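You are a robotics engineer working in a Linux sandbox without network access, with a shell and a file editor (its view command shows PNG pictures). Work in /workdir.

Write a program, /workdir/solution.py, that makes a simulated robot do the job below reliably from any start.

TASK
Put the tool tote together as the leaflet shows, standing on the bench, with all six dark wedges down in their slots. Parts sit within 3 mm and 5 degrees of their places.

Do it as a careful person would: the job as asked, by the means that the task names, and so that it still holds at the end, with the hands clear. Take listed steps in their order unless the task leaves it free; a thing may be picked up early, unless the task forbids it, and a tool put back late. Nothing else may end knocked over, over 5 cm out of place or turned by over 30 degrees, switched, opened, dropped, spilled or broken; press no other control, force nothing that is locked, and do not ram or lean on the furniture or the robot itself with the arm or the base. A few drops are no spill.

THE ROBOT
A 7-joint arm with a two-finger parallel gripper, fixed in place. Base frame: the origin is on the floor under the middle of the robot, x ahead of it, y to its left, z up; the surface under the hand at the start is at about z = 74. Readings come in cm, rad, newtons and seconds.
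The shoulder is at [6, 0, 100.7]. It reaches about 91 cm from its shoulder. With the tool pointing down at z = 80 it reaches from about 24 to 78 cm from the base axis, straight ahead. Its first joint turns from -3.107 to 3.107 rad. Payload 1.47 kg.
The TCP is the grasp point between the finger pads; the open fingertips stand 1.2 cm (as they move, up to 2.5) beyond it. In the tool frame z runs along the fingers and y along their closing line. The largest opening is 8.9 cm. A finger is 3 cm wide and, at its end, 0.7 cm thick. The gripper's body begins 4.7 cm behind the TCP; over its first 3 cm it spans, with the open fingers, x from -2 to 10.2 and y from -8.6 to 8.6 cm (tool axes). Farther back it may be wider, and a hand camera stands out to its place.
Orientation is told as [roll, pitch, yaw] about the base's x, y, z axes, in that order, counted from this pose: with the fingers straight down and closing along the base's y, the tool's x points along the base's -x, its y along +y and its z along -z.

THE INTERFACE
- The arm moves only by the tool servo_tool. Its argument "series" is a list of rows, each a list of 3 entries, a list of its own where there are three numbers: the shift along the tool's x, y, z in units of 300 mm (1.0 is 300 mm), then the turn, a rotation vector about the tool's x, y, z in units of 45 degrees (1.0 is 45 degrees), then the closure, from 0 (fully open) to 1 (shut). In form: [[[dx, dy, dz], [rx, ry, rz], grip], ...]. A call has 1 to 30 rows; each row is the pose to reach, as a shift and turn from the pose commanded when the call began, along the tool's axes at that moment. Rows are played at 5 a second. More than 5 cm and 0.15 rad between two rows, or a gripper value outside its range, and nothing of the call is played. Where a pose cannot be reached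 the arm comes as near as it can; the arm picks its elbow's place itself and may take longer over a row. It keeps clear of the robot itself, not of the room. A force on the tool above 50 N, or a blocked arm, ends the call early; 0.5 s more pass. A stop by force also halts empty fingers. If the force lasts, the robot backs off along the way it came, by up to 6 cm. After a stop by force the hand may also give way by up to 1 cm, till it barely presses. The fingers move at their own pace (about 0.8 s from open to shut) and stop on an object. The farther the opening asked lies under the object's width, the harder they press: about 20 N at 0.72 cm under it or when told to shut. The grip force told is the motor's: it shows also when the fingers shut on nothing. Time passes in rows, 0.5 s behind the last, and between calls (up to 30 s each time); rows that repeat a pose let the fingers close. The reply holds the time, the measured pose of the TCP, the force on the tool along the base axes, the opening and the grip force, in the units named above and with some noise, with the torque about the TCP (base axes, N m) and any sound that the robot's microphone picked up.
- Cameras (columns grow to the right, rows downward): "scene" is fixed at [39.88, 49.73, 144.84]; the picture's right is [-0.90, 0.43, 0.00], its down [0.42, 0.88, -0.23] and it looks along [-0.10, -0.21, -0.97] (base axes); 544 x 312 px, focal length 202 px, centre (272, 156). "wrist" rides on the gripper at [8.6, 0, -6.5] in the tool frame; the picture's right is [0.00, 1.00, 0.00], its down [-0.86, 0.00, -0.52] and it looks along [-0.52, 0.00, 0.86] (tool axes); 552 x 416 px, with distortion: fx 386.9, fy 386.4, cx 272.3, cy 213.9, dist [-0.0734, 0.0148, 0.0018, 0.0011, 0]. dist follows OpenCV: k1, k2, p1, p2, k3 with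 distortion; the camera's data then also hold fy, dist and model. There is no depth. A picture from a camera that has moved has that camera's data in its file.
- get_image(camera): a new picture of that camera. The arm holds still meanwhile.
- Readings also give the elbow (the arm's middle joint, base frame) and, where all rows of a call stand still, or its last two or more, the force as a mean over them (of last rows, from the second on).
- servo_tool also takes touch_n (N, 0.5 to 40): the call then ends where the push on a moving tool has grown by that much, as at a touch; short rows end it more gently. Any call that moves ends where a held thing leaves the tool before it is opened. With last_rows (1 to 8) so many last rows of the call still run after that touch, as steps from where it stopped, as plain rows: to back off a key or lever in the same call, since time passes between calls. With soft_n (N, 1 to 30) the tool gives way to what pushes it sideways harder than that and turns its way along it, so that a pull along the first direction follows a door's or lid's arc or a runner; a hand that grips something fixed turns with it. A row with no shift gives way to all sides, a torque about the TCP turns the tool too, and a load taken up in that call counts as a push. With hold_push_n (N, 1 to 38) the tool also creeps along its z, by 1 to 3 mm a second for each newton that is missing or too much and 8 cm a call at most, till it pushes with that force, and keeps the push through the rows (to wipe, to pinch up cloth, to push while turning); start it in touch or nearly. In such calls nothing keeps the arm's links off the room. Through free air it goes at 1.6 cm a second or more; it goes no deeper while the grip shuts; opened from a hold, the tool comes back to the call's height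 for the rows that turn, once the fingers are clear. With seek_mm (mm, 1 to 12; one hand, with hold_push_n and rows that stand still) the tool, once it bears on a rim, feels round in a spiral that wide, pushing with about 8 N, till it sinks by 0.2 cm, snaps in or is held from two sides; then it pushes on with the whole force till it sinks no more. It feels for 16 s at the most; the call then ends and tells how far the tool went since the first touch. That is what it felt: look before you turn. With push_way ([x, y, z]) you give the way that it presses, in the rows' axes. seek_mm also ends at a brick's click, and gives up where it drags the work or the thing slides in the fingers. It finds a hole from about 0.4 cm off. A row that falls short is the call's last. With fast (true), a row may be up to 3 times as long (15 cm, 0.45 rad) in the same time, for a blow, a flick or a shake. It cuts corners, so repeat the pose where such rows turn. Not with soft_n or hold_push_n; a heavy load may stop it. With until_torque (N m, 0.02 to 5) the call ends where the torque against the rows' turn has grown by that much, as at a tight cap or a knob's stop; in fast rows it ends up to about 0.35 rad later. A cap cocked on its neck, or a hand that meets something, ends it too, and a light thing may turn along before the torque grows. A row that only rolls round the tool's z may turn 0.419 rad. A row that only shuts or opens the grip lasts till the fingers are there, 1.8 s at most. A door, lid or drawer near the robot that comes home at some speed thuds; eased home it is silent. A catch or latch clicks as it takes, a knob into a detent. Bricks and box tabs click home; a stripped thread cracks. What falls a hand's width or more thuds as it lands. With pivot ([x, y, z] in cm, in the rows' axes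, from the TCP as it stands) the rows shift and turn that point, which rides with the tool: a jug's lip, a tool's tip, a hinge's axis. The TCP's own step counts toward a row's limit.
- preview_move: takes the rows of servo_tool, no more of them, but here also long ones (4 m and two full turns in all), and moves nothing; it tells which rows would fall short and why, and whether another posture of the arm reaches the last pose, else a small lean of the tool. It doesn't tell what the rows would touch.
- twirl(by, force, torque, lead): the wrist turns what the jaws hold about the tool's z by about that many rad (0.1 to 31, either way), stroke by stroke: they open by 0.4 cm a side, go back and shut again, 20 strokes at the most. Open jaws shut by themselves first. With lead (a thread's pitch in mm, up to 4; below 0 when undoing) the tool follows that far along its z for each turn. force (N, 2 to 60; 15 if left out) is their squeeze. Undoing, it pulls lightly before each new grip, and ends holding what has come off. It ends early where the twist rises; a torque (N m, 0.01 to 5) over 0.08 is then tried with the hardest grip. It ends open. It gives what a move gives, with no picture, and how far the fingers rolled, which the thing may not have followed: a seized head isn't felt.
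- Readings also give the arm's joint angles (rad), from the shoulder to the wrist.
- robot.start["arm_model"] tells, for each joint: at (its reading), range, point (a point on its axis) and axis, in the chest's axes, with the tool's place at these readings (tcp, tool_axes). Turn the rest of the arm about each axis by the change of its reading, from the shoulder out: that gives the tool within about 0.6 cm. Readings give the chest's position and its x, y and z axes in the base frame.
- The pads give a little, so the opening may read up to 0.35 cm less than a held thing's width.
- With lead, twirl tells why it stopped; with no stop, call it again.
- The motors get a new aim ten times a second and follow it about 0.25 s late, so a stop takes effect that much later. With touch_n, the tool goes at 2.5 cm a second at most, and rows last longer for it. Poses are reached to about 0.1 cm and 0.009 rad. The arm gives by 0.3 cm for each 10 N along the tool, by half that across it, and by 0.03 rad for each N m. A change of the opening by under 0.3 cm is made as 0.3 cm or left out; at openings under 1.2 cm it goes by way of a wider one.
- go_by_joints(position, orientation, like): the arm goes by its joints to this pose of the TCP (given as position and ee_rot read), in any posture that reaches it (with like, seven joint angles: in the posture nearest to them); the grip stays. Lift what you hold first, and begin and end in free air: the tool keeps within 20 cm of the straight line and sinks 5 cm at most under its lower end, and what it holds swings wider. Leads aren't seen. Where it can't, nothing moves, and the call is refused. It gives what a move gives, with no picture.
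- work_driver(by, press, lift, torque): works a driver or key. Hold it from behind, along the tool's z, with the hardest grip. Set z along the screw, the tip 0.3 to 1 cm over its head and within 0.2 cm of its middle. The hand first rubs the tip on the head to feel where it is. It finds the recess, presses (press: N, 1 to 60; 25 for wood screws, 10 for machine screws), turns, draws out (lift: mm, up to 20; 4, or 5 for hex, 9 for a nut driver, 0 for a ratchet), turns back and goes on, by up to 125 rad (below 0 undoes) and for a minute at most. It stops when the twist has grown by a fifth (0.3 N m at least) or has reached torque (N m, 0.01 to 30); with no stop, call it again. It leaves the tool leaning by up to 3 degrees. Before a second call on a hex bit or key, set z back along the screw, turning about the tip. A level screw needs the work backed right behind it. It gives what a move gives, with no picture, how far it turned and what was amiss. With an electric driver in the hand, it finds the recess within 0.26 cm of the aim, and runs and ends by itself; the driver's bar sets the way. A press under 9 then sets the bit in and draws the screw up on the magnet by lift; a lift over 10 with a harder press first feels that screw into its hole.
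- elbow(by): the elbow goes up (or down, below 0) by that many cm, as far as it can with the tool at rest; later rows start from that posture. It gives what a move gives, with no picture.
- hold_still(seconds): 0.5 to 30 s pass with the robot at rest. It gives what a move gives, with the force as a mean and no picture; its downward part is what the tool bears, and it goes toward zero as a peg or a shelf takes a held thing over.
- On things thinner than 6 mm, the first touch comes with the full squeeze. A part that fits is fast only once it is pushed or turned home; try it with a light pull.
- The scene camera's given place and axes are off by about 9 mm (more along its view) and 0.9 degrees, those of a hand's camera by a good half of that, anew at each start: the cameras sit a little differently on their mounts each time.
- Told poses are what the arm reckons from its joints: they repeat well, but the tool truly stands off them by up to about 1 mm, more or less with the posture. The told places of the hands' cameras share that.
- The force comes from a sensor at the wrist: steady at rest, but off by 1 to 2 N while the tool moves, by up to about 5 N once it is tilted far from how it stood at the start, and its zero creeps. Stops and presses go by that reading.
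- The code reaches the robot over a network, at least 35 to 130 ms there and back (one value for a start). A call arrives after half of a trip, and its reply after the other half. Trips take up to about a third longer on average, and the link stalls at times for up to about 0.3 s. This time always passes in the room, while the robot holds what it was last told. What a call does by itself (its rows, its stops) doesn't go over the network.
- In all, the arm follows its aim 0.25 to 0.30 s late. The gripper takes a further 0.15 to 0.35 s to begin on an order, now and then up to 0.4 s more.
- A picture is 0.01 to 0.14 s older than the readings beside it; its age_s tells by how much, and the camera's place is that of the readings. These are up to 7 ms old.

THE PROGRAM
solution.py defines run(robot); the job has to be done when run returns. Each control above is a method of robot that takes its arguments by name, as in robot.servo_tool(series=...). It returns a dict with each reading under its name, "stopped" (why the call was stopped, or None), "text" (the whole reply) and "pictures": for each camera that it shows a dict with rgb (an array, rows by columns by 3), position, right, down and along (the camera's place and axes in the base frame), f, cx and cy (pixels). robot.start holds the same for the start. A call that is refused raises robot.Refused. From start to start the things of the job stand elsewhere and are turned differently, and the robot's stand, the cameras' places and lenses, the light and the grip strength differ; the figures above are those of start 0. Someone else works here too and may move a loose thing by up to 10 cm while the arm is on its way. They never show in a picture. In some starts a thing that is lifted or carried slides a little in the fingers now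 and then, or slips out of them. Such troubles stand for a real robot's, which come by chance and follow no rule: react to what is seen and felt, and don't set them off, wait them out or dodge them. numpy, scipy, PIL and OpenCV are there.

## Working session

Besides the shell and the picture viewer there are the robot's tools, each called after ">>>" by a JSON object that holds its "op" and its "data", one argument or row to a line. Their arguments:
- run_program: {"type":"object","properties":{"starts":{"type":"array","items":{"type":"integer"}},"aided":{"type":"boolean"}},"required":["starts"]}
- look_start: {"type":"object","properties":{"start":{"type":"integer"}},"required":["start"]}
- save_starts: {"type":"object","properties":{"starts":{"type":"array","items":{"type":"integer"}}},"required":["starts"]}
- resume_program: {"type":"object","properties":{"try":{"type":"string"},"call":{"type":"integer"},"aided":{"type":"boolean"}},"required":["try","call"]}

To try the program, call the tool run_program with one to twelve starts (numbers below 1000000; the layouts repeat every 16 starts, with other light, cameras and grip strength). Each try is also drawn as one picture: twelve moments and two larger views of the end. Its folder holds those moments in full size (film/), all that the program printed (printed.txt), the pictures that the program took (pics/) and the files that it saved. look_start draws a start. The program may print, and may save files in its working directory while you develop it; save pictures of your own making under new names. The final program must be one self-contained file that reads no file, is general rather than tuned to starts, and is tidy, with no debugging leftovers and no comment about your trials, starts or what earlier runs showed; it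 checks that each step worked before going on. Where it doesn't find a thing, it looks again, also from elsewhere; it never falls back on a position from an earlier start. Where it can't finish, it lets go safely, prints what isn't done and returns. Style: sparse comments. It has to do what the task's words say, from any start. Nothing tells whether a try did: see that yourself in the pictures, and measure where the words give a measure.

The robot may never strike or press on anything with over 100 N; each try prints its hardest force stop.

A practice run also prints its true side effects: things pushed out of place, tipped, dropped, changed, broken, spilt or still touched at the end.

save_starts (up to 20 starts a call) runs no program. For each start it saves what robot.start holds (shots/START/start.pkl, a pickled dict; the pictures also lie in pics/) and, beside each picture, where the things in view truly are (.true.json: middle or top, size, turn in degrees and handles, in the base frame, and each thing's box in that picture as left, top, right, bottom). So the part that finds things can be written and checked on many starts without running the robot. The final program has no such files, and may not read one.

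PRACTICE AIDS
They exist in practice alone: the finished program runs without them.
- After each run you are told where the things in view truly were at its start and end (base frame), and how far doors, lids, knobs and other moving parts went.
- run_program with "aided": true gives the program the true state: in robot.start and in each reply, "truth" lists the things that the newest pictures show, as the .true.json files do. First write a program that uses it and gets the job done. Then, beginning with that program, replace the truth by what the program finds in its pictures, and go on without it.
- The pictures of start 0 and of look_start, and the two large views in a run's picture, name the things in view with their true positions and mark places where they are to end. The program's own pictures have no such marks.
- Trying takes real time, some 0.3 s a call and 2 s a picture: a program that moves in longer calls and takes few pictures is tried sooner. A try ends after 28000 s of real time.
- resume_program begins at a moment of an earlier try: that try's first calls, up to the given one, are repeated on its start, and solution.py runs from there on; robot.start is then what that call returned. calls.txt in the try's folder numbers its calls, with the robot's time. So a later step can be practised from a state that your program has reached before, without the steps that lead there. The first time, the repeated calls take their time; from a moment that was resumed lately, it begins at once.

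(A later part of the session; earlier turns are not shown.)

View /workdir/tmp/v.png

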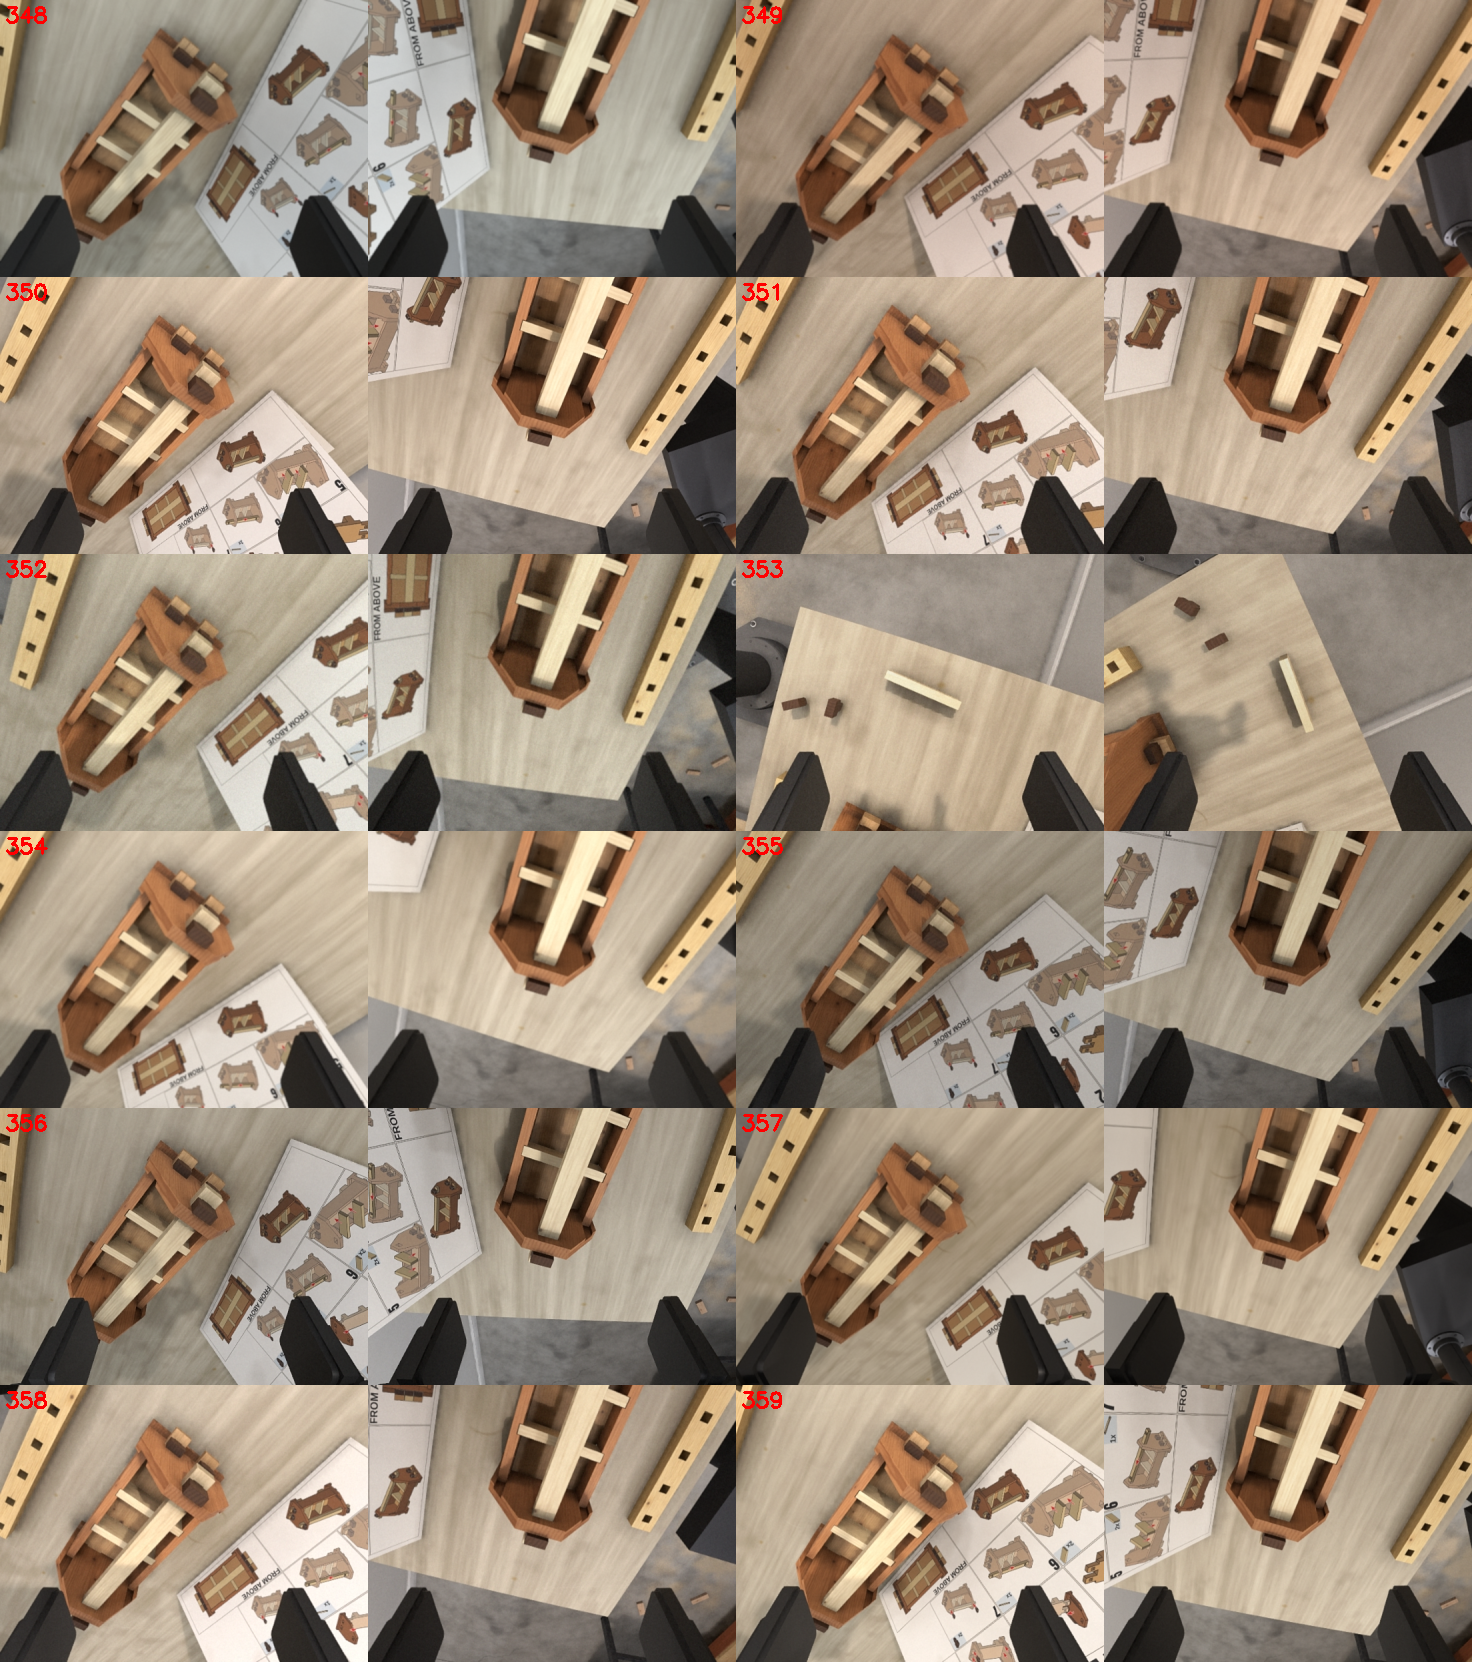

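```bash
cd /workdir; cat src/45_lookout.py
```

```text
# ---------------------------------------------------------------- finding things

STOCK = {BOTTOM: 1, LEAFLET: 1, END: 2, SIDE: 2, STAND: 1, HANDLE: 1, DIVIDER: 2, WEDGE: 6}
# Spots to look at (ahead of the bottom and to its left), with the view's azimuth and slant.
FIRST_TOUR = [(12, -12, -0.8, 0.8), (12, -36, -1.0, 0.55), (-2, -40, -1.9, 0.1), (-10, -26, -2.4, 0.32),
              (0, 0, -1.9, 0.55), (-8, 0, 3.1, 0.1), (0, 0, 1.9, 0.55), (-12, 28, 2.4, 0.32), (0, 34, 1.6, 0.1),
              (10, 28, 1.0, 0.55), (10, 10, 0.8, 0.8)]
SECOND_TOUR = [(-22, 30, 2.4, 0.55), (-24, -5, 3.1, 0.32), (-14, -45, -1.9, 0.55), (5, -52, -1.2, 0.55)]
THIRD_TOUR = [(24, -30, -0.6, 0.55), (22, 0, 0.4, 0.32), (20, 25, 0.8, 0.55), (-5, 42, 1.6, 0.55), (0, 0, 2.4, 0.1)]

AT_REST = np.array([0.1, 0.1, 0.005, 0.0003, 0.0003, 0.02])
AS_A_WHOLE = np.array([0.3, 0.3, 0.03, 0.0007, 0.0007, 0.03])
IN_PLAY = np.array([0.02, 0.02, 0.002, 0.0002, 0.001, 0.003])
IN_HOLES = np.array([0.3, 0.001, 0.001, 0.0001, 0.0001, 0.0001])
GUIDED = np.array([0.008, 0.008, 0.1, 0.0003, 0.0003, 0.002])
IN_HAND = np.array([0.05, 0.02, 0.03, 0.003, 0.005, 0.003])
JUST_TAKEN = np.array([0.05, 0.02, 0.001, 0.003, 0.0001, 0.003])
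SAGGED = np.array([0.001, 0.02, 1.5, 0.003, 0.0001, 0.003])
SWUNG = np.array([0.001, 0.02, 0.001, 0.003, 0.4, 0.003])
KNOCKED = np.array([1.5, 0.02, 1.5, 0.003, 0.4, 0.003])
PAD_RADIUS = 2.1  # how far out the pads' friction acts against a turn


def levelled(T, z):
    return shift(*T[:2, 3], z) @ spin(heading(T[:3, 0]) * Z)


def between_pads(hold, before):
    """The new hold, freed of those changes that the pads do not allow."""
    off = hold @ inv(before)
    return shift(off[:3, 3] * [1, 0, 1]) @ spin(rotvec(off) * Y) @ before


def best_of(fits):
    return max(fits, key=lambda fit: fit.merit)


class Lookout(Bench):
    """Finds the things on the bench and keeps track of them."""
    tote_seen = held_seen = False

    def rough_bottom(self):
        view = self.arm.view_of('scene', Camera())
        grid = floor_grid((15, -60), (90, 80), 0.7)
        uv, framed = view.project(at_height(grid, self.level))
        near = np.abs(norm(grid - self.arm.shoulder[:2]) - 54) < 26
        view.camera.bench = bench_colour(sample(view.colour, uv)[framed & near])
        evidence = evidence_for(BOTTOM, [view], [], grid, self.level)
        T = template_peaks(BOTTOM, BOTTOM.rests[0], evidence, grid, near, 1)[0][1]
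        return self.facing(shift(0, 0, self.level) @ T)

    def facing(self, T):
        """The bottom's pose, turned so that x points away from the robot."""
        away = T[:2, 1] @ (T[:3, 3] - self.arm.shoulder)[:2] > 0
        return T @ spin((QUARTER if away else -QUARTER) * Z)

    def tour(self, frame, stops):
        return [view for u, v, azimuth, slant in stops
                for view in self.view(carry(frame, [u, v, 0]), 42, heading(frame[:, 0]) + azimuth, slant)]

    def find_bottom(self, frame, views):
        grid = carry(frame, at_height(floor_grid((-15, -30), (15, 30), 1.0), 0))
        colours = [sample(view.colour, uv)[framed] for view in views for uv, framed in [view.project(grid)]]
        self.arm.camera.bench = bench_colour(np.concatenate(colours))
        for fit in search(BOTTOM, views, [], frame[:3, 3], 35, BOTTOM.rests):
            bottom = Thing(BOTTOM, fit.T)
            self.arm.camera.offset = np.eye(4)
            rise = calibrate(self.arm.camera, [bottom], views, WIDE)
            if Fit([bottom], views, [], spans=(2, 2)).score > 0.55:
                self.level += rise
                return bottom
        self.arm.camera.offset = np.eye(4)

    def hunt(self, shape, views, find):
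        """The pose of one more thing of this shape among the fits that find(views) gives, or None.

        Doubtful finds get a closer look.
        """
        fits = []
        for k in range(4):
            fits = find(views) + [Fit([Thing(shape, fit.T)], views, [t for t in self.things if not t.lost], spans=NEAR)
                                  for fit in fits]
            top = max((fit.score for fit in fits), default=0)
            if top < (0.35 if k < 3 else 0.55 - 0.06 * self.unrest):
                return None
            fit = best_of(fit for fit in fits if fit.score > top - 0.08)
            if k == 3 or (fit.score > 0.72 and fit.count > 8 * shape.radius + 40):
                return fit.T
            middle, fits = carry(fit.T, shape.middle), [fit]
            views += self.view(middle, 22 if shape is WEDGE else 36,
                               heading(middle - self.arm.shoulder) + (1.6, -1.6, 0)[k], 0.2)

    def take_stock(self, frame, views, any_way_up):
        spot = carry(frame, (0, -5, 0))
        for shape, number in STOCK.items():
            rests = shape.rests if any_way_up else shape.rests[:1]
            while len(self.of(shape)) < number:
                T = leaflet_pose(views, frame) if shape is LEAFLET else self.hunt(
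                    shape, views, lambda views: search(shape, views, self.things, spot, 62, rests))
                if T is None:
                    break
                self.things.append(Thing(shape, T))
        return len(self.things) == sum(STOCK.values())

    def survey(self):
        arm, bottom, views = self.arm, None, []
        self.floor = 27
        arm.move(shift(0, 0, max(0, self.level + 33 - arm.T[2, 3])) @ arm.T, 2)
        for _ in range(3):
            frame = self.rough_bottom()
            outward = unit((frame[:3, 3] - arm.shoulder) * [1, 1, 0])
            arm.by_joints(shift(*(arm.shoulder + 42 * outward)[:2], self.level + 35)
                          @ spin((heading(outward) - 0.9) * Z) @ DOWN)
            self.set_outline(carry(frame, box(-14, 14, -30, 28, 0, 0)), frame[:, 0])
            views += self.tour(frame, FIRST_TOUR)
            bottom = self.find_bottom(frame, views)
            if bottom:
                break
        else:
            raise Trouble('the bottom is not to be seen')
        self.bottom, self.things = bottom, [bottom]
        frame = self.facing(bottom.T)
        for later, stops in enumerate(([], SECOND_TOUR, THIRD_TOUR)):
            views += self.tour(frame, stops)
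            if self.take_stock(frame, views, later == 2):
                break
        parts = [thing for thing in self.things if thing.shape is not LEAFLET]
        self.level += calibrate(arm.camera, parts, views, (4, 3, 2, 2))
        self.set_outline(self.corners(), frame[:, 0])
        self.floor = 0

    def corners(self):
        return np.concatenate([thing.corners for thing in self.things])

    def find_missing(self):
        frame, self.floor = self.facing(self.bottom.T), 18
        views = self.tour(frame, THIRD_TOUR + SECOND_TOUR[::-1] + FIRST_TOUR)
        self.take_stock(frame, views, False) or self.take_stock(frame, views, True)
        self.widen_fence(self.corners())
        self.floor = 0

    def tote(self):
        return [thing for thing in self.things if thing.seat or thing is self.bottom]

    def move_tote(self, move):
        for thing in self.tote():
            thing.T = rigid(move @ thing.T)

    def refit(self, things, views, close, far):
        """Fits things near where they were, and farther off if they are not seen there."""
        fit = Fit(things, views, self.things, close, spans=NEAR)
        if fit.score < 0.65 and fit.count > 8:
            wide = Fit(things, views, self.things, far, spans=WIDE)
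            if wide.score > max(fit.score + 0.12, 0.5) and wide.total > 1.1 * fit.total:
                return wide
        return fit

    def pads_frame(self, tool):
        """The middle of the pads' patch on the held thing, with y across the pads and z upward between them."""
        pad, closing = carry(tool, PAD), tool[:3, 1]
        depths = self.held.shape.distance(carry(inv(self.held.T), pad))
        up = unit(Z - closing[2] * closing)
        return pose(np.c_[np.cross(closing, up), closing, up], pad[depths <= max(0, depths.min())].mean(0))

    def track_held(self, view, just_taken=False):
        """Follows the held thing. Its weight may draw it down between the pads, and swing it if it is held off centre.

        A board is seen edge on, which tells little of its pitch: so it is taken to move in this way only.
        """
        thing, others = self.held, [other for other in self.things if other is not self.held]
        thing.T = view.tool @ self.first_hold
        pads = self.pads_frame(view.tool)
        lever = carry(inv(pads), thing.middle)[0]
        bite = carry(inv(pads), thing.corners)[:, 2].max() - carry(inv(pads) @ view.tool, PAD)[:, 2].min()
        swings = abs(lever) > 0.4
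        pivot = pads @ shift(-PAD_RADIUS ** 2 / lever * X) if swings else pads

        def fitted(spread, about, spans, move=np.eye(4)):
            return Fit([Thing(thing.shape, about @ move @ inv(about) @ thing.T)], [view], others, spread, about, spans)

        def slid(sag, spans):
            move = spin(sag / carry(inv(pivot), thing.middle)[0] * Y) if swings else shift(-sag * Z)
            return fitted(np.maximum(SWUNG if swings else SAGGED, 0 if edge_on else IN_HAND), pivot, spans, move)

        edge_on = thing.shape in (SIDE, DIVIDER) and self.width < 2
        if edge_on:
            fit = first = fitted(JUST_TAKEN, pads, NEAR) if just_taken else slid(0, NEAR)
        else:
            fit = first = fitted(IN_HAND, pads, NEAR)
        if fit.score < 0.85 and not just_taken:
            sunk = [slid(sag, WIDE[3:]) for sag in np.arange(0, min(bite, 3.6) + abs(lever) / 2, 0.45)]
            fit = best_of([fit] + [other for other in sunk if other.score > 0.5 and other.merit > 1.2 * fit.merit
                                   and carry(other.T, thing.shape.middle)[2] < thing.middle[2] - 0.1])
        unforced = fit
        doubt, proof = (0.55, 0.66) if thing.shape is not WEDGE else (0.3, 0.78) if fit is first else (0.75, 0.66)
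        if fit.score < doubt:
            knocked = [fitted(KNOCKED, pads, WIDE[2:], shift(-sag * Z) @ spin(turn * Y))
                       for sag in np.arange(0, min(bite, 3.6), 1.2) for turn in (0, -0.25, 0.25)]
            fit = best_of([fit] + [other for other in knocked if other.score > proof and other.merit > 1.3 * fit.merit])
        if thing.shape is HANDLE or (thing.shape is SIDE and (fit is not unforced or fit.score < 0.5)):
            fit = lengthwise(thing, fit, [view], others)
        self.held_seen = fit.score > 0.3 - 0.1 * self.unrest or fit.count < 60 or thing.shape is WEDGE
        if fit.score > 0.35:
            self.hold = inv(view.tool) @ fit.T
            if just_taken or fit is not first or thing.shape.apart(fit.T, thing.T) > 0.25:
                self.first_hold = between_pads(self.hold, self.first_hold)
        thing.T = view.tool @ self.hold

    def lean_ends(self, angle):
        for end in self.tote():
            if end.shape is END:
                upright = levelled(end.T, self.bottom.T[2, 3])
                end.T = spin_about(upright[:3, 3], angle * self.bottom.T[:3, 1]) @ upright

    def track_tote(self, views):
        """Follows the tote as a whole, then each part in its play. The bar can make the ends lean."""
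        bottom, fits = self.bottom, {}
        self.move_tote(levelled(bottom.T, self.level) @ inv(bottom.T))
        for lean in (0, 0.022, -0.022, 0.045, -0.045) if len(self.tote()) > 10 else (0,):
            self.lean_ends(lean)
            fits[lean] = self.refit(self.tote(), views, AS_A_WHOLE, ON_BENCH)
            if fits[0].score > 0.75 or fits[0].count < 50:
                break
        lean = max(fits, key=lambda lean: fits[lean].merit)
        fit = fits[lean]
        self.lean_ends(lean)
        self.tote_seen = fit.count > 50 and fit.score > 0.45
        if self.tote_seen:
            self.move_tote(fit.move)
            for thing in self.tote():
                fit = Fit([thing], views, self.things, IN_PLAY, thing.T, (4, 3, 2, 2))
                if fit.count > 25 and fit.score > 0.5:
                    thing.T = fit.T
        elif fit.count > 55 and fit.score < (0.35 if fit.count > 150 else 0.15):
            bottom.lost = True

    def review(self, views):
        """Brings all that the pictures show up to date."""
        self.track_tote(views)
        for thing in self.things:
            if thing not in [self.held, *self.tote()] and thing.shape is not LEAFLET and not thing.lost:
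                at_rest = abs(thing.corners[:, 2].min() - self.level) < 0.5 and any(
                    np.abs((rest @ twin)[2, :3] - thing.T[2, :3]).max() < 0.02
                    for rest in thing.shape.rests for twin in thing.shape.twins)
                fit = self.refit([thing], views, *((AT_REST, ON_BENCH) if at_rest else (ANYHOW / 5, ANYHOW)))
                if thing.shape is HANDLE:
                    fit = lengthwise(thing, fit, views, self.things)
                if fit.count > 15 and fit.score > 0.6:
                    thing.T = fit.T
                elif fit.count > 25 + 3 * thing.shape.radius and fit.score < 0.3:
                    thing.lost = True

    def look(self, just_taken=False):
        view = self.arm.picture()
        if self.held:
            self.track_held(view, just_taken)
        self.review([view])
        return view

    def look_at(self, thing):
        """A look from close by. A thing that does not fit it well is to be sought anew, unless it just has been."""
        fit = Fit([thing], [self.look()], self.things, IN_PLAY, spans=(2, 2))
        thing.lost |= fit.count > 25 and fit.score < (0.72 if thing.shape is SIDE else 0.55) and not thing.sought

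    def tote_candidates(self, spot, radius, views):
        """Fits of the tote as far as it is built, standing within radius of a spot."""
        bottom, tote = self.bottom, self.tote()
        others = [other for other in self.things if other not in tote and not other.lost]
        body = Solid(np.concatenate([carry(inv(bottom.T) @ part.T, part.shape.blocks) for part in tote]))
        body.twins = BOTTOM.twins[:1]
        grid = floor_grid(spot[:2] - radius - 20, spot[:2] + radius + 20, 0.5)
        shapes = {part.shape for part in tote} - {SIDE, HANDLE}
        woods = [evidence_for(shape, views, others, grid, self.level) for shape in shapes]
        peaks = template_peaks(body, np.eye(4), lambda z: np.minimum(1, sum(wood(z) for wood in woods)), grid,
                               norm(grid - spot[:2]) < radius, 4)
        moves = [max((shift(self.level * Z) @ T @ twin @ inv(bottom.T) for twin in BOTTOM.twins), key=np.trace)
                 for _, T in peaks]
        return [Fit([Thing(part.shape, move @ part.T) for part in tote], views, others, spans=WIDE[:4] + WIDE)
                for move in moves]

    def candidates(self, shape, guesses, spot, radius, views):
        """Fits of the shape at some guessed poses, on the bench round a spot, and failing these, anywhere near it."""
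        if shape is BOTTOM:
            return self.tote_candidates(spot, radius, views)
        others = [other for other in self.things if not other.lost]

        def fitted(poses, spans=WIDE):
            fits = (Fit([Thing(shape, T)], views, others, ANYHOW, shift(carry(T, shape.middle)), spans) for T in poses)
            return [fit for fit in fits if fit.count > 20 and carry(fit.T, shape.hull)[:, 2].min() > self.level - 0.3
                    and all(overlap(shape, fit.T, other) < 0.25 for other in others)]

        fits = search(shape, views, others, spot, radius, shape.rests) + fitted(guesses)
        if radius < 30 and all(fit.score < 0.75 for fit in fits):
            poses = tumbled_poses(shape, views, others, spot, min(radius, 18))
            flips = [spin_about(shape.middle, np.pi * axis) for axis in (X, Y, Z) if len(shape.twins) < 4]
            fits += fitted(poses + [T @ flip for T in poses[:1] for flip in flips])
        for _ in range(3):  # in the shade colours mislead, so doubtful fits are also sought by their edges alone
            best = sorted(fits, key=lambda fit: -fit.score)[:3]
            if best and 0.35 < best[0].score < 0.65:
                fits += fitted([fit.T @ shift(self.dice.normal(0, 0.3, 3))
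                                @ spin_about(shape.middle, self.dice.normal(0, 0.5 / shape.radius, 3))
                                for fit in best * 4], NEAR)
        return fits

    def find_tote_from_above(self):
        """With something in the hand, only a look from higher up is to be had."""
        self.rise(self.arm.T[2, 3] + 12)
        view = self.look()
        if not self.tote_seen:
            fit = best_of(self.tote_candidates(self.bottom.middle, 15, [view]))
            if fit.score > 0.55 and fit.count > 80:
                self.move_tote(fit.T @ inv(self.bottom.T))

    def find_again(self, thing, guesses):
        """Looks for a lost thing in ever wider circles. Returns the pictures."""
        spot, views = np.r_[thing.middle[:2], self.level], []
        azimuth, frame = heading(spot - self.arm.shoulder), self.facing(self.bottom.T)
        guesses, self.floor = [T for T in [thing.T, *guesses] if norm(T[:3, 3] - spot) < 30], 18
        try:
            for radius, turns in ((15, (1.5, -1.5, 0)), (28, (2.4, -2.4, 0.7)), (70, ())):
                for turn in turns:
                    views += self.view(spot + 2 * Z, 34 if radius < 20 else 44, azimuth + turn, 0.45)
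                if not turns:
                    views += self.tour(frame, FIRST_TOUR + SECOND_TOUR)
                find = functools.partial(self.candidates, thing.shape, guesses, spot, radius)
                T = self.hunt(thing.shape, views, find)
                if T is not None:
                    break
            else:
                raise Trouble(f'a {thing.shape.name} is not to be seen')
        finally:
            self.floor = 0
        if thing is self.bottom:
            self.move_tote(T @ inv(thing.T))
        else:
            thing.T = T
        thing.lost, thing.sought = False, True
        self.widen_fence(thing.corners)
        return views
```

```bash
cd /workdir; cat src/20_vision.py
```

```text
# ---------------------------------------------------------------- vision

CAMERA = pose(Rotation.from_matrix([[0, -0.8558, -0.5172], [1, 0, 0], [0, -0.5172, 0.8558]]).as_matrix(),
              (8.63, 0, -6.41))
# Mean and spread of log(R/G), log(G/B) and log(G), counted from the bench's colour.
TONES = {
    'bench': [((0, 0, 0), (.02, .022, .2)), ((.02, .03, -.55), (.025, .035, .3))],
    'grey': [((-.035, -.12, -.2), (.04, .05, .8))],
    'paper': [((-.045, -.1, .33), (.025, .035, .15))],
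    'beech': [((.14, .165, .09), (.02, .027, .16)), ((.17, .21, -.55), (.045, .06, .35))],
    'cherry': [((.28, .22, -.2), (.035, .04, .22)), ((.35, .31, -.7), (.06, .08, .45))],
    'pine': [((.02, .063, .27), (.02, .02, .14)), ((.075, .145, -.35), (.035, .05, .27)),
             ((.14, .19, -.45), (.04, .04, .2))],
    'walnut': [((.2, .06, -.87), (.03, .03, .18)), ((.22, .14, -1.2), (.06, .07, .33))],
    'deal': [((.07, .175, .2), (.025, .027, .14)), ((.16, .32, -.55), (.05, .09, .35))],
}
WIDE = (20, 16, 12, 9, 7, 5, 4, 3, 2, 2)
NEAR = (6, 6, 5, 4, 3, 2, 2)
# How far things may be from where they are thought to be: three shifts and three turns.
ON_BENCH = np.array([3, 3, 0.02, 0.0005, 0.0005, 0.5])
ANYHOW = np.array([0.3, 0.3, 0.3, 0.05, 0.05, 0.05])


def tip_reach(opening):
    return np.interp(opening, [0, 1.2, 2.7, 4.5, 6.7, 8.9], [2.45, 2.42, 2.36, 2.2, 1.8, 1.2])


def finger_blocks(opening, margin=0.0):
    y, tip, m = opening / 2, tip_reach(opening), margin
    return np.array(mirrored([box(-1.5 - m, 1.5 + m, y - m / 3, y + 0.75 + m, tip - 1.9, tip + m),
                              box(-1.5 - m, 1.5 + m, y - m / 3, y + 1.35 + m, -4.7, tip - 1.8 + m)], Y))


def sample(image, uv):
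    flat = np.asarray(uv, np.float32).reshape(-1, 2)
    pad = -len(flat) % 512
    grid = np.r_[flat, np.zeros((pad, 2), np.float32)].reshape(-1, 512, 2)
    out = cv2.remap(image, grid, None, cv2.INTER_LINEAR, borderMode=cv2.BORDER_REPLICATE)
    return out.reshape(-1, *image.shape[2:])[:len(flat)].reshape(*uv.shape[:-1], *image.shape[2:])


def tone_shares(colour, burnt):
    """How well each pixel suits each tone. Where a channel is burnt out, its colour is only a lower bound."""
    like = dict.fromkeys(TONES, 0)
    for tone, modes in TONES.items():
        for mean, spread in modes:
            off = (colour - np.float32(mean)) / np.float32(spread)
            off[burnt & (off < 0)] = 0
            like[tone] += (1 + np.einsum('ijk,ijk->ij', off, off) / 4) ** -4 / np.float32(np.prod(spread) ** 0.5)
    ground = like['bench'] + like['grey']
    rivals = 0.15 * (sum(like.values()) - ground)
    return {tone: l / (l + 0.01 + rivals + (ground - l if tone in ('bench', 'grey') else ground - 0.15 * l))
            for tone, l in like.items()}


class Camera:
    """What is learnt about a camera: how it sits on its mount and how it shows the bench."""

    def __init__(self):
        self.mounts, self.offset, self.bench, self.grey = [], np.eye(4), None, None

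    def develop(self, take):
        """A picture from take(). If it is nearly black, it is made up of many."""
        picture = take()
        if np.percentile(picture['rgb'], 95) > 15:
            return picture
        frames = np.float32([picture['rgb']] + [take()['rgb'] for _ in range(23)])
        mean, levels, grain = frames.mean(0), np.linspace(-2, 60, 600), np.percentile(frames.std(0), 70)
        cut_at_black = grain * (levels * ndtr(levels) + np.exp(-0.5 * levels ** 2) / np.sqrt(2 * np.pi))
        light = np.interp(cv2.GaussianBlur(mean, (0, 0), 0.7), cut_at_black, grain * levels).clip(0)
        self.grey = self.grey or max(0.1, np.median(light[..., 1]))
        return {**picture, 'rgb': np.minimum(255, 140 * (light / self.grey + 0.02) ** (1 / 2.3))}


class View:
    def __init__(self, picture, camera, opening=None):
        self.camera, self.opening = camera, opening
        axes = np.c_[picture['right'], picture['down'], picture['along']]
        self.told = pose(Rotation.from_matrix(axes).as_matrix(), picture['position'])
        self.focal = np.array([picture['f'], picture.get('fy', picture['f'])])
        self.centre = np.array([picture['cx'], picture['cy']]) - 0.5
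        self.dist = picture.get('dist', np.zeros(5))
        rgb = np.asarray(picture['rgb'], np.float32)
        self.size = np.array(rgb.shape[1::-1])
        self.image = cv2.GaussianBlur(rgb, (0, 0), 0.6)
        log = np.log(cv2.GaussianBlur(rgb, (0, 0), 1.0) + 4)
        self.colour = np.dstack([log[..., 0] - log[..., 1], log[..., 1] - log[..., 2], log[..., 1]])
        self.shares = self.tool = None

    @property
    def T(self):
        return self.told @ self.camera.offset

    def tone(self, name):
        if self.shares is None:
            colour = self.colour - self.camera.bench
            plain = (np.abs(colour) < [0.025, 0.03, 0.7]).all(2)
            if plain.mean() > 0.1:
                colour[..., 2] -= np.clip(np.percentile(colour[plain, 2], 60), -0.3, 0.3)
            self.shares = tone_shares(colour, self.image[..., [0, 1, 1]] > 250)
            self.shares['paper'] = cv2.morphologyEx(  # the drawings on it count as paper
                self.shares['paper'], cv2.MORPH_CLOSE, cv2.getStructuringElement(cv2.MORPH_CROSS, (91, 91)))
        return self.shares[name]

    def project(self, points):
        c = carry(inv(self.T), points)
        depth = np.maximum(c[..., 2], 1)
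        x, y = c[..., 0] / depth, c[..., 1] / depth
        k1, k2, p1, p2, k3 = self.dist
        r2 = np.minimum(x * x + y * y, 2)
        gain = 1 + r2 * (k1 + r2 * (k2 + r2 * k3))
        uv = np.stack([x * gain + 2 * p1 * x * y + p2 * (r2 + 2 * x * x),
                       y * gain + p1 * (r2 + 2 * y * y) + 2 * p2 * x * y], -1) * self.focal + self.centre
        return uv, (c[..., 2] > 3) & (uv > 4).all(-1) & (uv < self.size - 5).all(-1)

    def outline(self, blocks):
        mask = np.zeros(self.size[::-1], np.uint8)
        for block in blocks:
            if carry(inv(self.T), block)[:, 2].max() > 3:
                cv2.fillConvexPoly(mask, cv2.convexHull(self.project(block)[0].round().astype(np.int32)), 1)
        return mask

    def fingers(self):
        return [] if self.opening is None else carry(self.tool, finger_blocks(self.opening, 0.15))

    def visible(self, thing, others):
        """Indices of the edge points that this picture can show."""
        shape, T, eye = thing.shape, thing.T, self.T[:3, 3]
        index = np.nonzero(norm(carry(T, shape.edges) - eye) < shape.range)[0]
        index = index[self.project(carry(T, shape.edges[index]))[1]]
        lifted = shape.edges + 0.05 * shape.outward
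        if len(index):
            index = index[~hidden(shape.normals, shape.offsets, lifted[index], carry(inv(T), eye))]
        if len(index) and self.opening is not None:
            index = index[~hidden(*planes(self.fingers()), carry(T, lifted[index]), eye)]
        ray = carry(T, shape.middle) - eye
        for other in others:
            k = np.clip((other.middle - eye) @ ray / (ray @ ray), 0, 1)
            near = norm(eye + k * ray - other.middle) < other.shape.radius + k * shape.radius + 1
            if len(index) and near and other is not thing:
                back = inv(other.T)
                index = index[~hidden(other.shape.normals, other.shape.offsets,
                                      carry(back @ T, lifted[index]), carry(back, eye))]
        return index

    def match(self, shape, T, index, span):
        """Seeks each edge point across its edge: offset (px), weight, slope (px per cm), support, rim."""
        points, along, outward = carry(T, shape.edges[index]), *(
            v[index] @ T[:3, :3].T for v in (shape.along, shape.outward))
        rays = points - self.T[:3, 3]
        across = unit(np.cross(rays, along))
        across *= np.where((across * outward).sum(1) < 0, -1, 1)[:, None]
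        rim = np.abs((unit(np.cross(across, along)) * outward).sum(1)) < shape.sharpness[index]
        uv, framed = self.project(points)
        tangent = unit(self.project(points + 0.02 * along)[0] - uv)
        normal = tangent[:, ::-1] * [1, -1]
        gain = ((self.project(points + 0.02 * across)[0] - uv) * normal).sum(1) / 0.02
        normal *= np.sign(gain)[:, None]
        steps = np.arange(-span - 2.5, span + 2.6, 0.5)
        spots = uv[:, None] + normal[:, None] * steps[:, None]
        profile = sum(sample(self.image, spots + k * tangent[:, None]) for k in (-1.5, 0, 1.5)) / 3
        slope = norm(profile[:, 5:-3] - profile[:, 3:-5]) / np.sqrt(profile[:, 4:-4].mean(2) / 120 + 0.1)
        tone = sample(self.tone(shape.tone), spots)
        inner, outer, steps = tone[:, :-8], tone[:, 8:], steps[4:-4]
        fitting = np.where(rim[:, None], (0.15 + 0.85 * inner) * (1 - 0.6 * outer),
                           0.15 + 0.85 * np.minimum(inner, outer))
        if span > 6:  # from afar only the outline can be told from other edges
            fitting = rim[:, None] * np.clip(1.6 * inner, 0, 1) * np.clip(1 - 1.6 * outer, 0, 1)
        merit = slope / (slope + 15) * fitting * np.exp(-0.5 * (steps / (0.6 * span)) ** 2)
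        merit = merit[:, 1:-1] * ((slope[:, 1:-1] > slope[:, :-2]) & (slope[:, 1:-1] >= slope[:, 2:]))
        i, j = np.arange(len(index)), merit.argmax(1) + 1
        a, b, c = slope[i, j - 1], slope[i, j], slope[i, j + 1]
        found = framed & (merit.max(1) > 0)
        offset = np.where(found, steps[j] + 0.25 * (a - c) / np.minimum(a - 2 * b + c, -1e-6), span)
        weight = found * np.clip(b / 20, 0, 1) ** 2 * np.clip(fitting[i, j] * 2.5, 0, 1)
        tolerance = np.maximum(0.9, 0.037 * np.abs(gain))
        support = found * np.clip((b - 3) / 7, 0, 1) * np.exp(-0.5 * (offset / tolerance) ** 2)
        support *= np.clip(0.2 + 2 * inner[i, j], 0, 1)
        shaded = outward[:, 2] < -0.4  # lower edges merge with the shadow
        weight *= np.where(shaded, 0.3, 1) / (1 + (offset / ((0.7 if span > 6 else 0.3) * span)) ** 2) ** 2
        return offset, weight, across * np.abs(gain)[:, None], support, rim & ~shaded


class Fit:
    """Draws the edges of things that move as one onto those in some pictures.

    spread holds what is known beforehand: three shifts and three turns, about the axes of the pose `about`.
    """

    def __init__(self, things, views, others, spread=ON_BENCH, about=None, spans=(6, 5, 4, 3, 2, 2), move=np.eye(4)):
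        about = shift(things[0].T[:3, 3]) if about is None else about
        others = [other for other in others if other not in things]
        back, stiffness = inv(about), np.diag(np.asarray(spread, float) ** -2)
        for step, span in enumerate(spans):
            if step in (0, len(spans) - 2):
                group = [Thing(thing.shape, move @ thing.T) for thing in things]
                seen = [(view, thing, view.visible(moved, others + group))
                        for view in views for thing, moved in zip(things, group)]
            so_far = back @ move @ about
            H, g = stiffness.copy(), -stiffness @ np.r_[so_far[:3, 3], rotvec(so_far)]
            support, rims = [np.zeros(0)], [np.zeros(0, bool)]
            for view, thing, index in seen:
                if len(index) > 3:
                    offset, weight, slope, good, rim = view.match(thing.shape, move @ thing.T, index, span)
                    slope = slope @ about[:3, :3]
                    J = np.c_[slope, np.cross(carry(back @ move @ thing.T, thing.shape.edges[index]), slope)]
                    H += J.T @ (J * weight[:, None])
                    g += J.T @ (weight * offset)
                    support.append(good)
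                    rims.append(rim)
            change = np.linalg.solve(H, g)
            move = rigid(about @ shift(change[:3]) @ spin(change[3:]) @ back @ move)
        support, rims = np.concatenate(support), np.concatenate(rims)
        self.move, self.T = move, rigid(move @ things[0].T)
        self.count, self.total = rims.sum(), support.sum()
        self.score = support[rims].sum() / (self.count + 3)
        self.merit = self.total * self.score


def lengthwise(thing, fit, views, others):
    """Long edges fit anywhere along a bar or a side: this moves the fit to where the few edges across do as well."""
    shape, others = thing.shape, [other for other in others if other is not thing]
    steps, inertia = (75, 10) if shape is HANDLE else (140, 2)

    def evidence(offset):
        moved, total = Thing(shape, fit.T @ shift(offset * X)), -min(inertia, 12 * abs(offset))
        for view in views:
            index = view.visible(moved, others)
            if len(index):
                *_, support, rim = view.match(shape, moved.T, index, 2)
                across = np.abs(shape.along[index, 0]) < 0.5
                total += (support[across] - 0.3).sum() + 0.3 * (support[rim & ~across] - 0.45).sum()
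        return total

    if fit.count < 20 or (evidence(0) > 40 * len(views) if shape is HANDLE else fit.score > 0.8):
        return fit
    offset = max(np.arange(-steps, steps + 1) * 0.06, key=evidence)
    moved = Thing(shape, fit.T @ shift(offset * X))
    return Fit([moved], views, others, ANYHOW / 10, spans=(3, 2, 2)) if offset else fit


def bench_colour(colours):
    """The commonest warm colour among these."""
    colours = colours[(colours[:, 0] > -0.05) & (colours[:, 1] > 0.02)]
    colours = colours[::max(1, len(colours) // 1500)] / [0.015, 0.02, 0.25]
    near = norm(colours[:, None] - colours) < 1.5
    return np.float32(np.median(colours[near[near.sum(1).argmax()]], 0) * [0.015, 0.02, 0.25])


def calibrate(camera, things, views, spans):
    """Fits the camera's offset together with the things' places. Returns how far the bench's height moved."""
    rise = 0.0
    for span in spans:
        n = 7 + 3 * len(things)
        H, g = np.diag(np.r_[[4.0] * 3, [1e4] * 3, 4.0, np.ones(n - 7)]), np.zeros(n)
        for view, (k, thing) in itertools.product(views, enumerate(things)):
            index = view.visible(thing, things)
            if len(index) < 10:
                continue
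            offset, weight, slope, _, _ = view.match(thing.shape, thing.T, index, span)
            points = carry(thing.T, thing.shape.edges[index])
            local = slope @ view.T[:3, :3]
            J = np.zeros((len(index), n))
            J[:, :7] = np.c_[-local, -np.cross(carry(inv(view.T), points), local), slope[:, 2]]
            J[:, 7 + 3 * k:10 + 3 * k] = np.c_[slope[:, :2], np.cross(points - thing.T[:3, 3], slope)[:, 2]]
            H += J.T @ (J * weight[:, None])
            g += J.T @ (weight * offset)
        change = np.linalg.solve(H, g)
        camera.offset = camera.offset @ shift(change[:3]) @ spin(change[3:6])
        for thing, (x, y, turn) in zip(things, change[7:].reshape(-1, 3)):
            thing.T = shift(x, y, change[6]) @ spin_about(thing.T[:3, 3], turn * Z) @ thing.T
        rise += change[6]
    return rise


def floor_grid(low, high, cell):
    return np.stack(np.meshgrid(*(np.arange(a, b, cell) for a, b in zip(low, high))), -1)


def at_height(grid, z):
    return np.concatenate([grid, np.full((*grid.shape[:-1], 1), z)], -1)


def same_both_ways(shape, T):
    return any(abs(rotvec(T @ twin @ inv(T))[2]) > 3 for twin in shape.twins)


def template_peaks(shape, rest, evidence, grid, allowed, count):
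    """Allowed places on the grid where slices of the resting shape agree with evidence(height)."""
    cell = grid[0, 1, 0] - grid[0, 0, 0]
    hull = carry(rest, shape.hull)
    top, reach = hull[:, 2].max(), norm(hull[:, :2]).max()
    half = int((reach + 1.5) / cell) + 1
    patch = floor_grid([-half * cell] * 2, [(half + 0.5) * cell] * 2, cell / 2)[:4 * half + 1, :4 * half + 1]
    layers = []
    for z in [top - 0.1, 0.55 * top, 0.2 * top][:3 if top > 2 else 1]:
        solid = shape.inside(carry(inv(rest), at_height(patch, z))).astype(np.float32)
        ring = cv2.dilate(solid, np.ones((2 * int(2 / cell) + 1,) * 2)) - cv2.dilate(solid, np.ones((3, 3)))
        kernel = solid / solid.sum() - (0.3 if layers else 0.7) * ring / ring.sum()
        layers.append((kernel * (0.5 if layers else 1), evidence(z)))
    halves = same_both_ways(shape, rest) or top > 5
    turns = np.arange(0, np.pi if halves else 2 * np.pi, min(0.26, 1.0 / reach))
    best, best_turn = np.full(grid.shape[:2], -9, np.float32), np.zeros(grid.shape[:2])
    for turn in turns:
        warp = cv2.getRotationMatrix2D((2 * half, 2 * half), -np.degrees(turn), 1)
        score = 0
        for kernel, layer in layers:
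            turned = cv2.blur(cv2.warpAffine(kernel, warp, kernel.shape), (3, 3))[::2, ::2] * 4
            score = score + cv2.filter2D(layer, -1, turned, borderType=cv2.BORDER_CONSTANT)
        best_turn[score > best] = turn
        best = np.maximum(best, score)
    best *= allowed * 2 / (len(layers) + 1)
    peaks = []
    for _ in range(count):
        cell_index = np.unravel_index(best.argmax(), best.shape)
        peaks.append((best[cell_index], shift(*grid[cell_index], 0) @ spin(best_turn[cell_index] * Z) @ rest))
        best[norm(grid - grid[cell_index]) < max(1.5, 0.4 * reach)] = -9
    return peaks


def evidence_for(shape, views, others, grid, level):
    """How far the pictures agree that the shape's colour is at some height over the grid."""
    maps = []
    for view in views:
        free = 1 - view.outline(view.fingers()).astype(np.float32)
        for other in others:
            covered = cv2.dilate(view.outline(carry(other.T, other.shape.blocks)), np.ones((5, 5)))
            free *= 1 - covered * (1 if other.shape is LEAFLET else np.minimum(1, 3 * view.tone(other.shape.tone)))
        maps.append(np.dstack([free * view.tone(shape.tone), free]))

    def evidence(z):
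        total = np.zeros((*grid.shape[:2], 2))
        for view, both in zip(views, maps):
            uv, framed = view.project(at_height(grid, level + z))
            total = total + sample(both, uv) * framed[..., None]
        return (total[..., 0] / (total[..., 1] + 0.4)).astype(np.float32)

    return evidence


def turned_round(shape, T):
    return spin_about(carry(T, shape.middle), np.pi * Z) @ T


def best_facing(shape, fit, views, others):
    """Some things look much the same both ways round: takes the way that shows more of their edges."""
    if same_both_ways(shape, fit.T):
        return fit
    spans = (3, 2, 2) if fit.score > 0.7 else WIDE
    other_way = Fit([Thing(shape, turned_round(shape, fit.T))], views, others, spans=spans)
    return max(fit, other_way, key=lambda f: f.total)


def overlap(shape, T, other):
    return other.shape.inside(carry(inv(other.T) @ T, shape.skin)).mean()


def tumbled_poses(shape, views, others, spot, radius, count=5):
    """Poses at any height and any way up in which the shape fills a space that has its colour in the pictures."""
    cell, reach, dice = 0.25 if shape is WEDGE else 0.4, radius + shape.radius, np.random.default_rng(0)
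    grid = floor_grid(spot[:2] - reach, spot[:2] + reach, cell)
    evidence = evidence_for(shape, views, others, grid, spot[2])
    space = np.pad(np.array([evidence((k + 0.5) * cell).T for k in range(int(22 / cell))]).transpose(1, 2, 0) ** 3, 1)
    origin = np.r_[grid[0, 0] - cell, spot[2] - cell / 2]
    cells = np.argwhere(space > 0.1)
    for other in others:
        near = cells[norm(origin + cells * cell - other.middle) < other.shape.radius]
        space[tuple(near[other.shape.inside(carry(inv(other.T), origin + near * cell))].T)] = 0
    cells = np.argwhere(space >= 0.5 * space.max())
    points = 0.95 * (dice.permutation(shape.skin)[:60] - shape.middle)

    def filled(middles, turns):
        index = ((middles[:, None] + points @ turns.transpose(0, 2, 1) - origin) / cell).round().astype(int)
        return space[tuple(np.clip(index, 0, np.array(space.shape) - 1).T)].mean(0)

    middles, turns = origin + dice.choice(cells, 20000) * cell, Rotation.random(20000, dice).as_matrix()
    scores = filled(middles, turns)
    for step in np.geomspace(1.2, 0.1, 80):
        keep = np.argsort(-scores)[:400]
        middles, turns, scores = middles[keep], turns[keep], scores[keep]
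        sways = dice.normal(0, step, (400, 3)) / np.maximum(1, norm(np.cross(points[:, None], np.eye(3))).max(0))
        moved = middles + dice.normal(0, step / 2, (400, 3)), turns @ Rotation.from_rotvec(sways).as_matrix()
        better = filled(*moved) > scores
        middles[better], turns[better] = moved[0][better], moved[1][better]
        scores = filled(middles, turns)
    found = []
    for k in np.argsort(-scores):
        T = pose(turns[k], middles[k]) @ shift(-shape.middle)
        if len(found) < count and all(shape.apart(T @ twin, other) > 1 for other in found for twin in shape.twins):
            found.append(T)
    return found


def search(shape, views, others, spot, radius, rests):
    """Fits of the shape where it may rest within radius of a spot and at its height, best first."""
    reach = radius + shape.radius + 2
    grid = floor_grid(spot[:2] - reach, spot[:2] + reach, 0.3 if shape is WEDGE else 0.4)
    evidence = functools.lru_cache(None)(evidence_for(shape, views, others, grid, spot[2]))
    allowed, fits = norm(grid - spot[:2]) < radius, []
    for stand in (other.T[:2] for other in others if other.shape is STAND):  # the bench ends just before it
        allowed &= (grid - stand[:, 3]) @ stand[:, 1] * np.sign(stand[:, 1] @ stand[:, 3]) > -10
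    count = 20 if len(rests) == 1 else 3 if radius < 30 else 8
    peaks = [peak for rest in rests for peak in template_peaks(shape, rest, evidence, grid, allowed, count)]
    for merit, T in sorted(peaks, key=lambda peak: -peak[0]):
        if merit > 0.12:
            fit = Fit([Thing(shape, shift(spot[2] * Z) @ T)], views, others, spans=WIDE)
            fit = best_facing(shape, fit, views, others)
            if fit.count > 20 and all(overlap(shape, fit.T, other) < 0.1 for other in others):
                fits.append(fit)
                if fit.score > 0.8 and len(rests) == 1:
                    break
    return sorted(fits, key=lambda f: -f.score)


def leaflet_pose(views, frame):
    """The leaflet's pose behind the frame, where its face covers the paper in the pictures best, or None."""
    x, up = np.array(list(itertools.product((0, 3, 8, 14, 18, 20.3, 21.7, 24), (-3, -0.7, 0.7, 3, 7, 12, 18)))).T
    points = np.concatenate(mirrored([np.c_[x, -9.75 + 0.5 * up, np.maximum(0, 0.866 * up)]], X))
    inside = np.tile((x < 21) & (up > 0), 2)
    T, size = frame @ shift(28, 0, 0) @ spin(-QUARTER * Z), np.array([24, 14, 0.5])
    for counts in (25, 17, 11), (7, 7, 7), (7, 7, 7):
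        steps = itertools.product(*(np.linspace(-most, most, n) for most, n in zip(size, counts)))
        poses = np.array([T @ shift(u, v, 0) @ spin(turn * Z) for u, v, turn in steps])
        paper = seen = 0
        for view in views:
            uv, framed = view.project(points @ poses[:, :3, :3].transpose(0, 2, 1) + poses[:, None, :3, 3])
            framed = framed * (1 - sample(view.outline(view.fingers()), uv))
            paper, seen = paper + framed * sample(view.tone('paper'), uv), seen + framed
        share = (paper + 0.1) / (seen + 0.3)
        scores = share[:, inside].mean(1) - share[:, ~inside].mean(1)
        T, size = poses[scores.argmax()], 3 * size / (np.array(counts) - 1)
    return Fit([Thing(LEAFLET, T)], views, [], spans=WIDE).T if scores.max() > 0.35 else None
```

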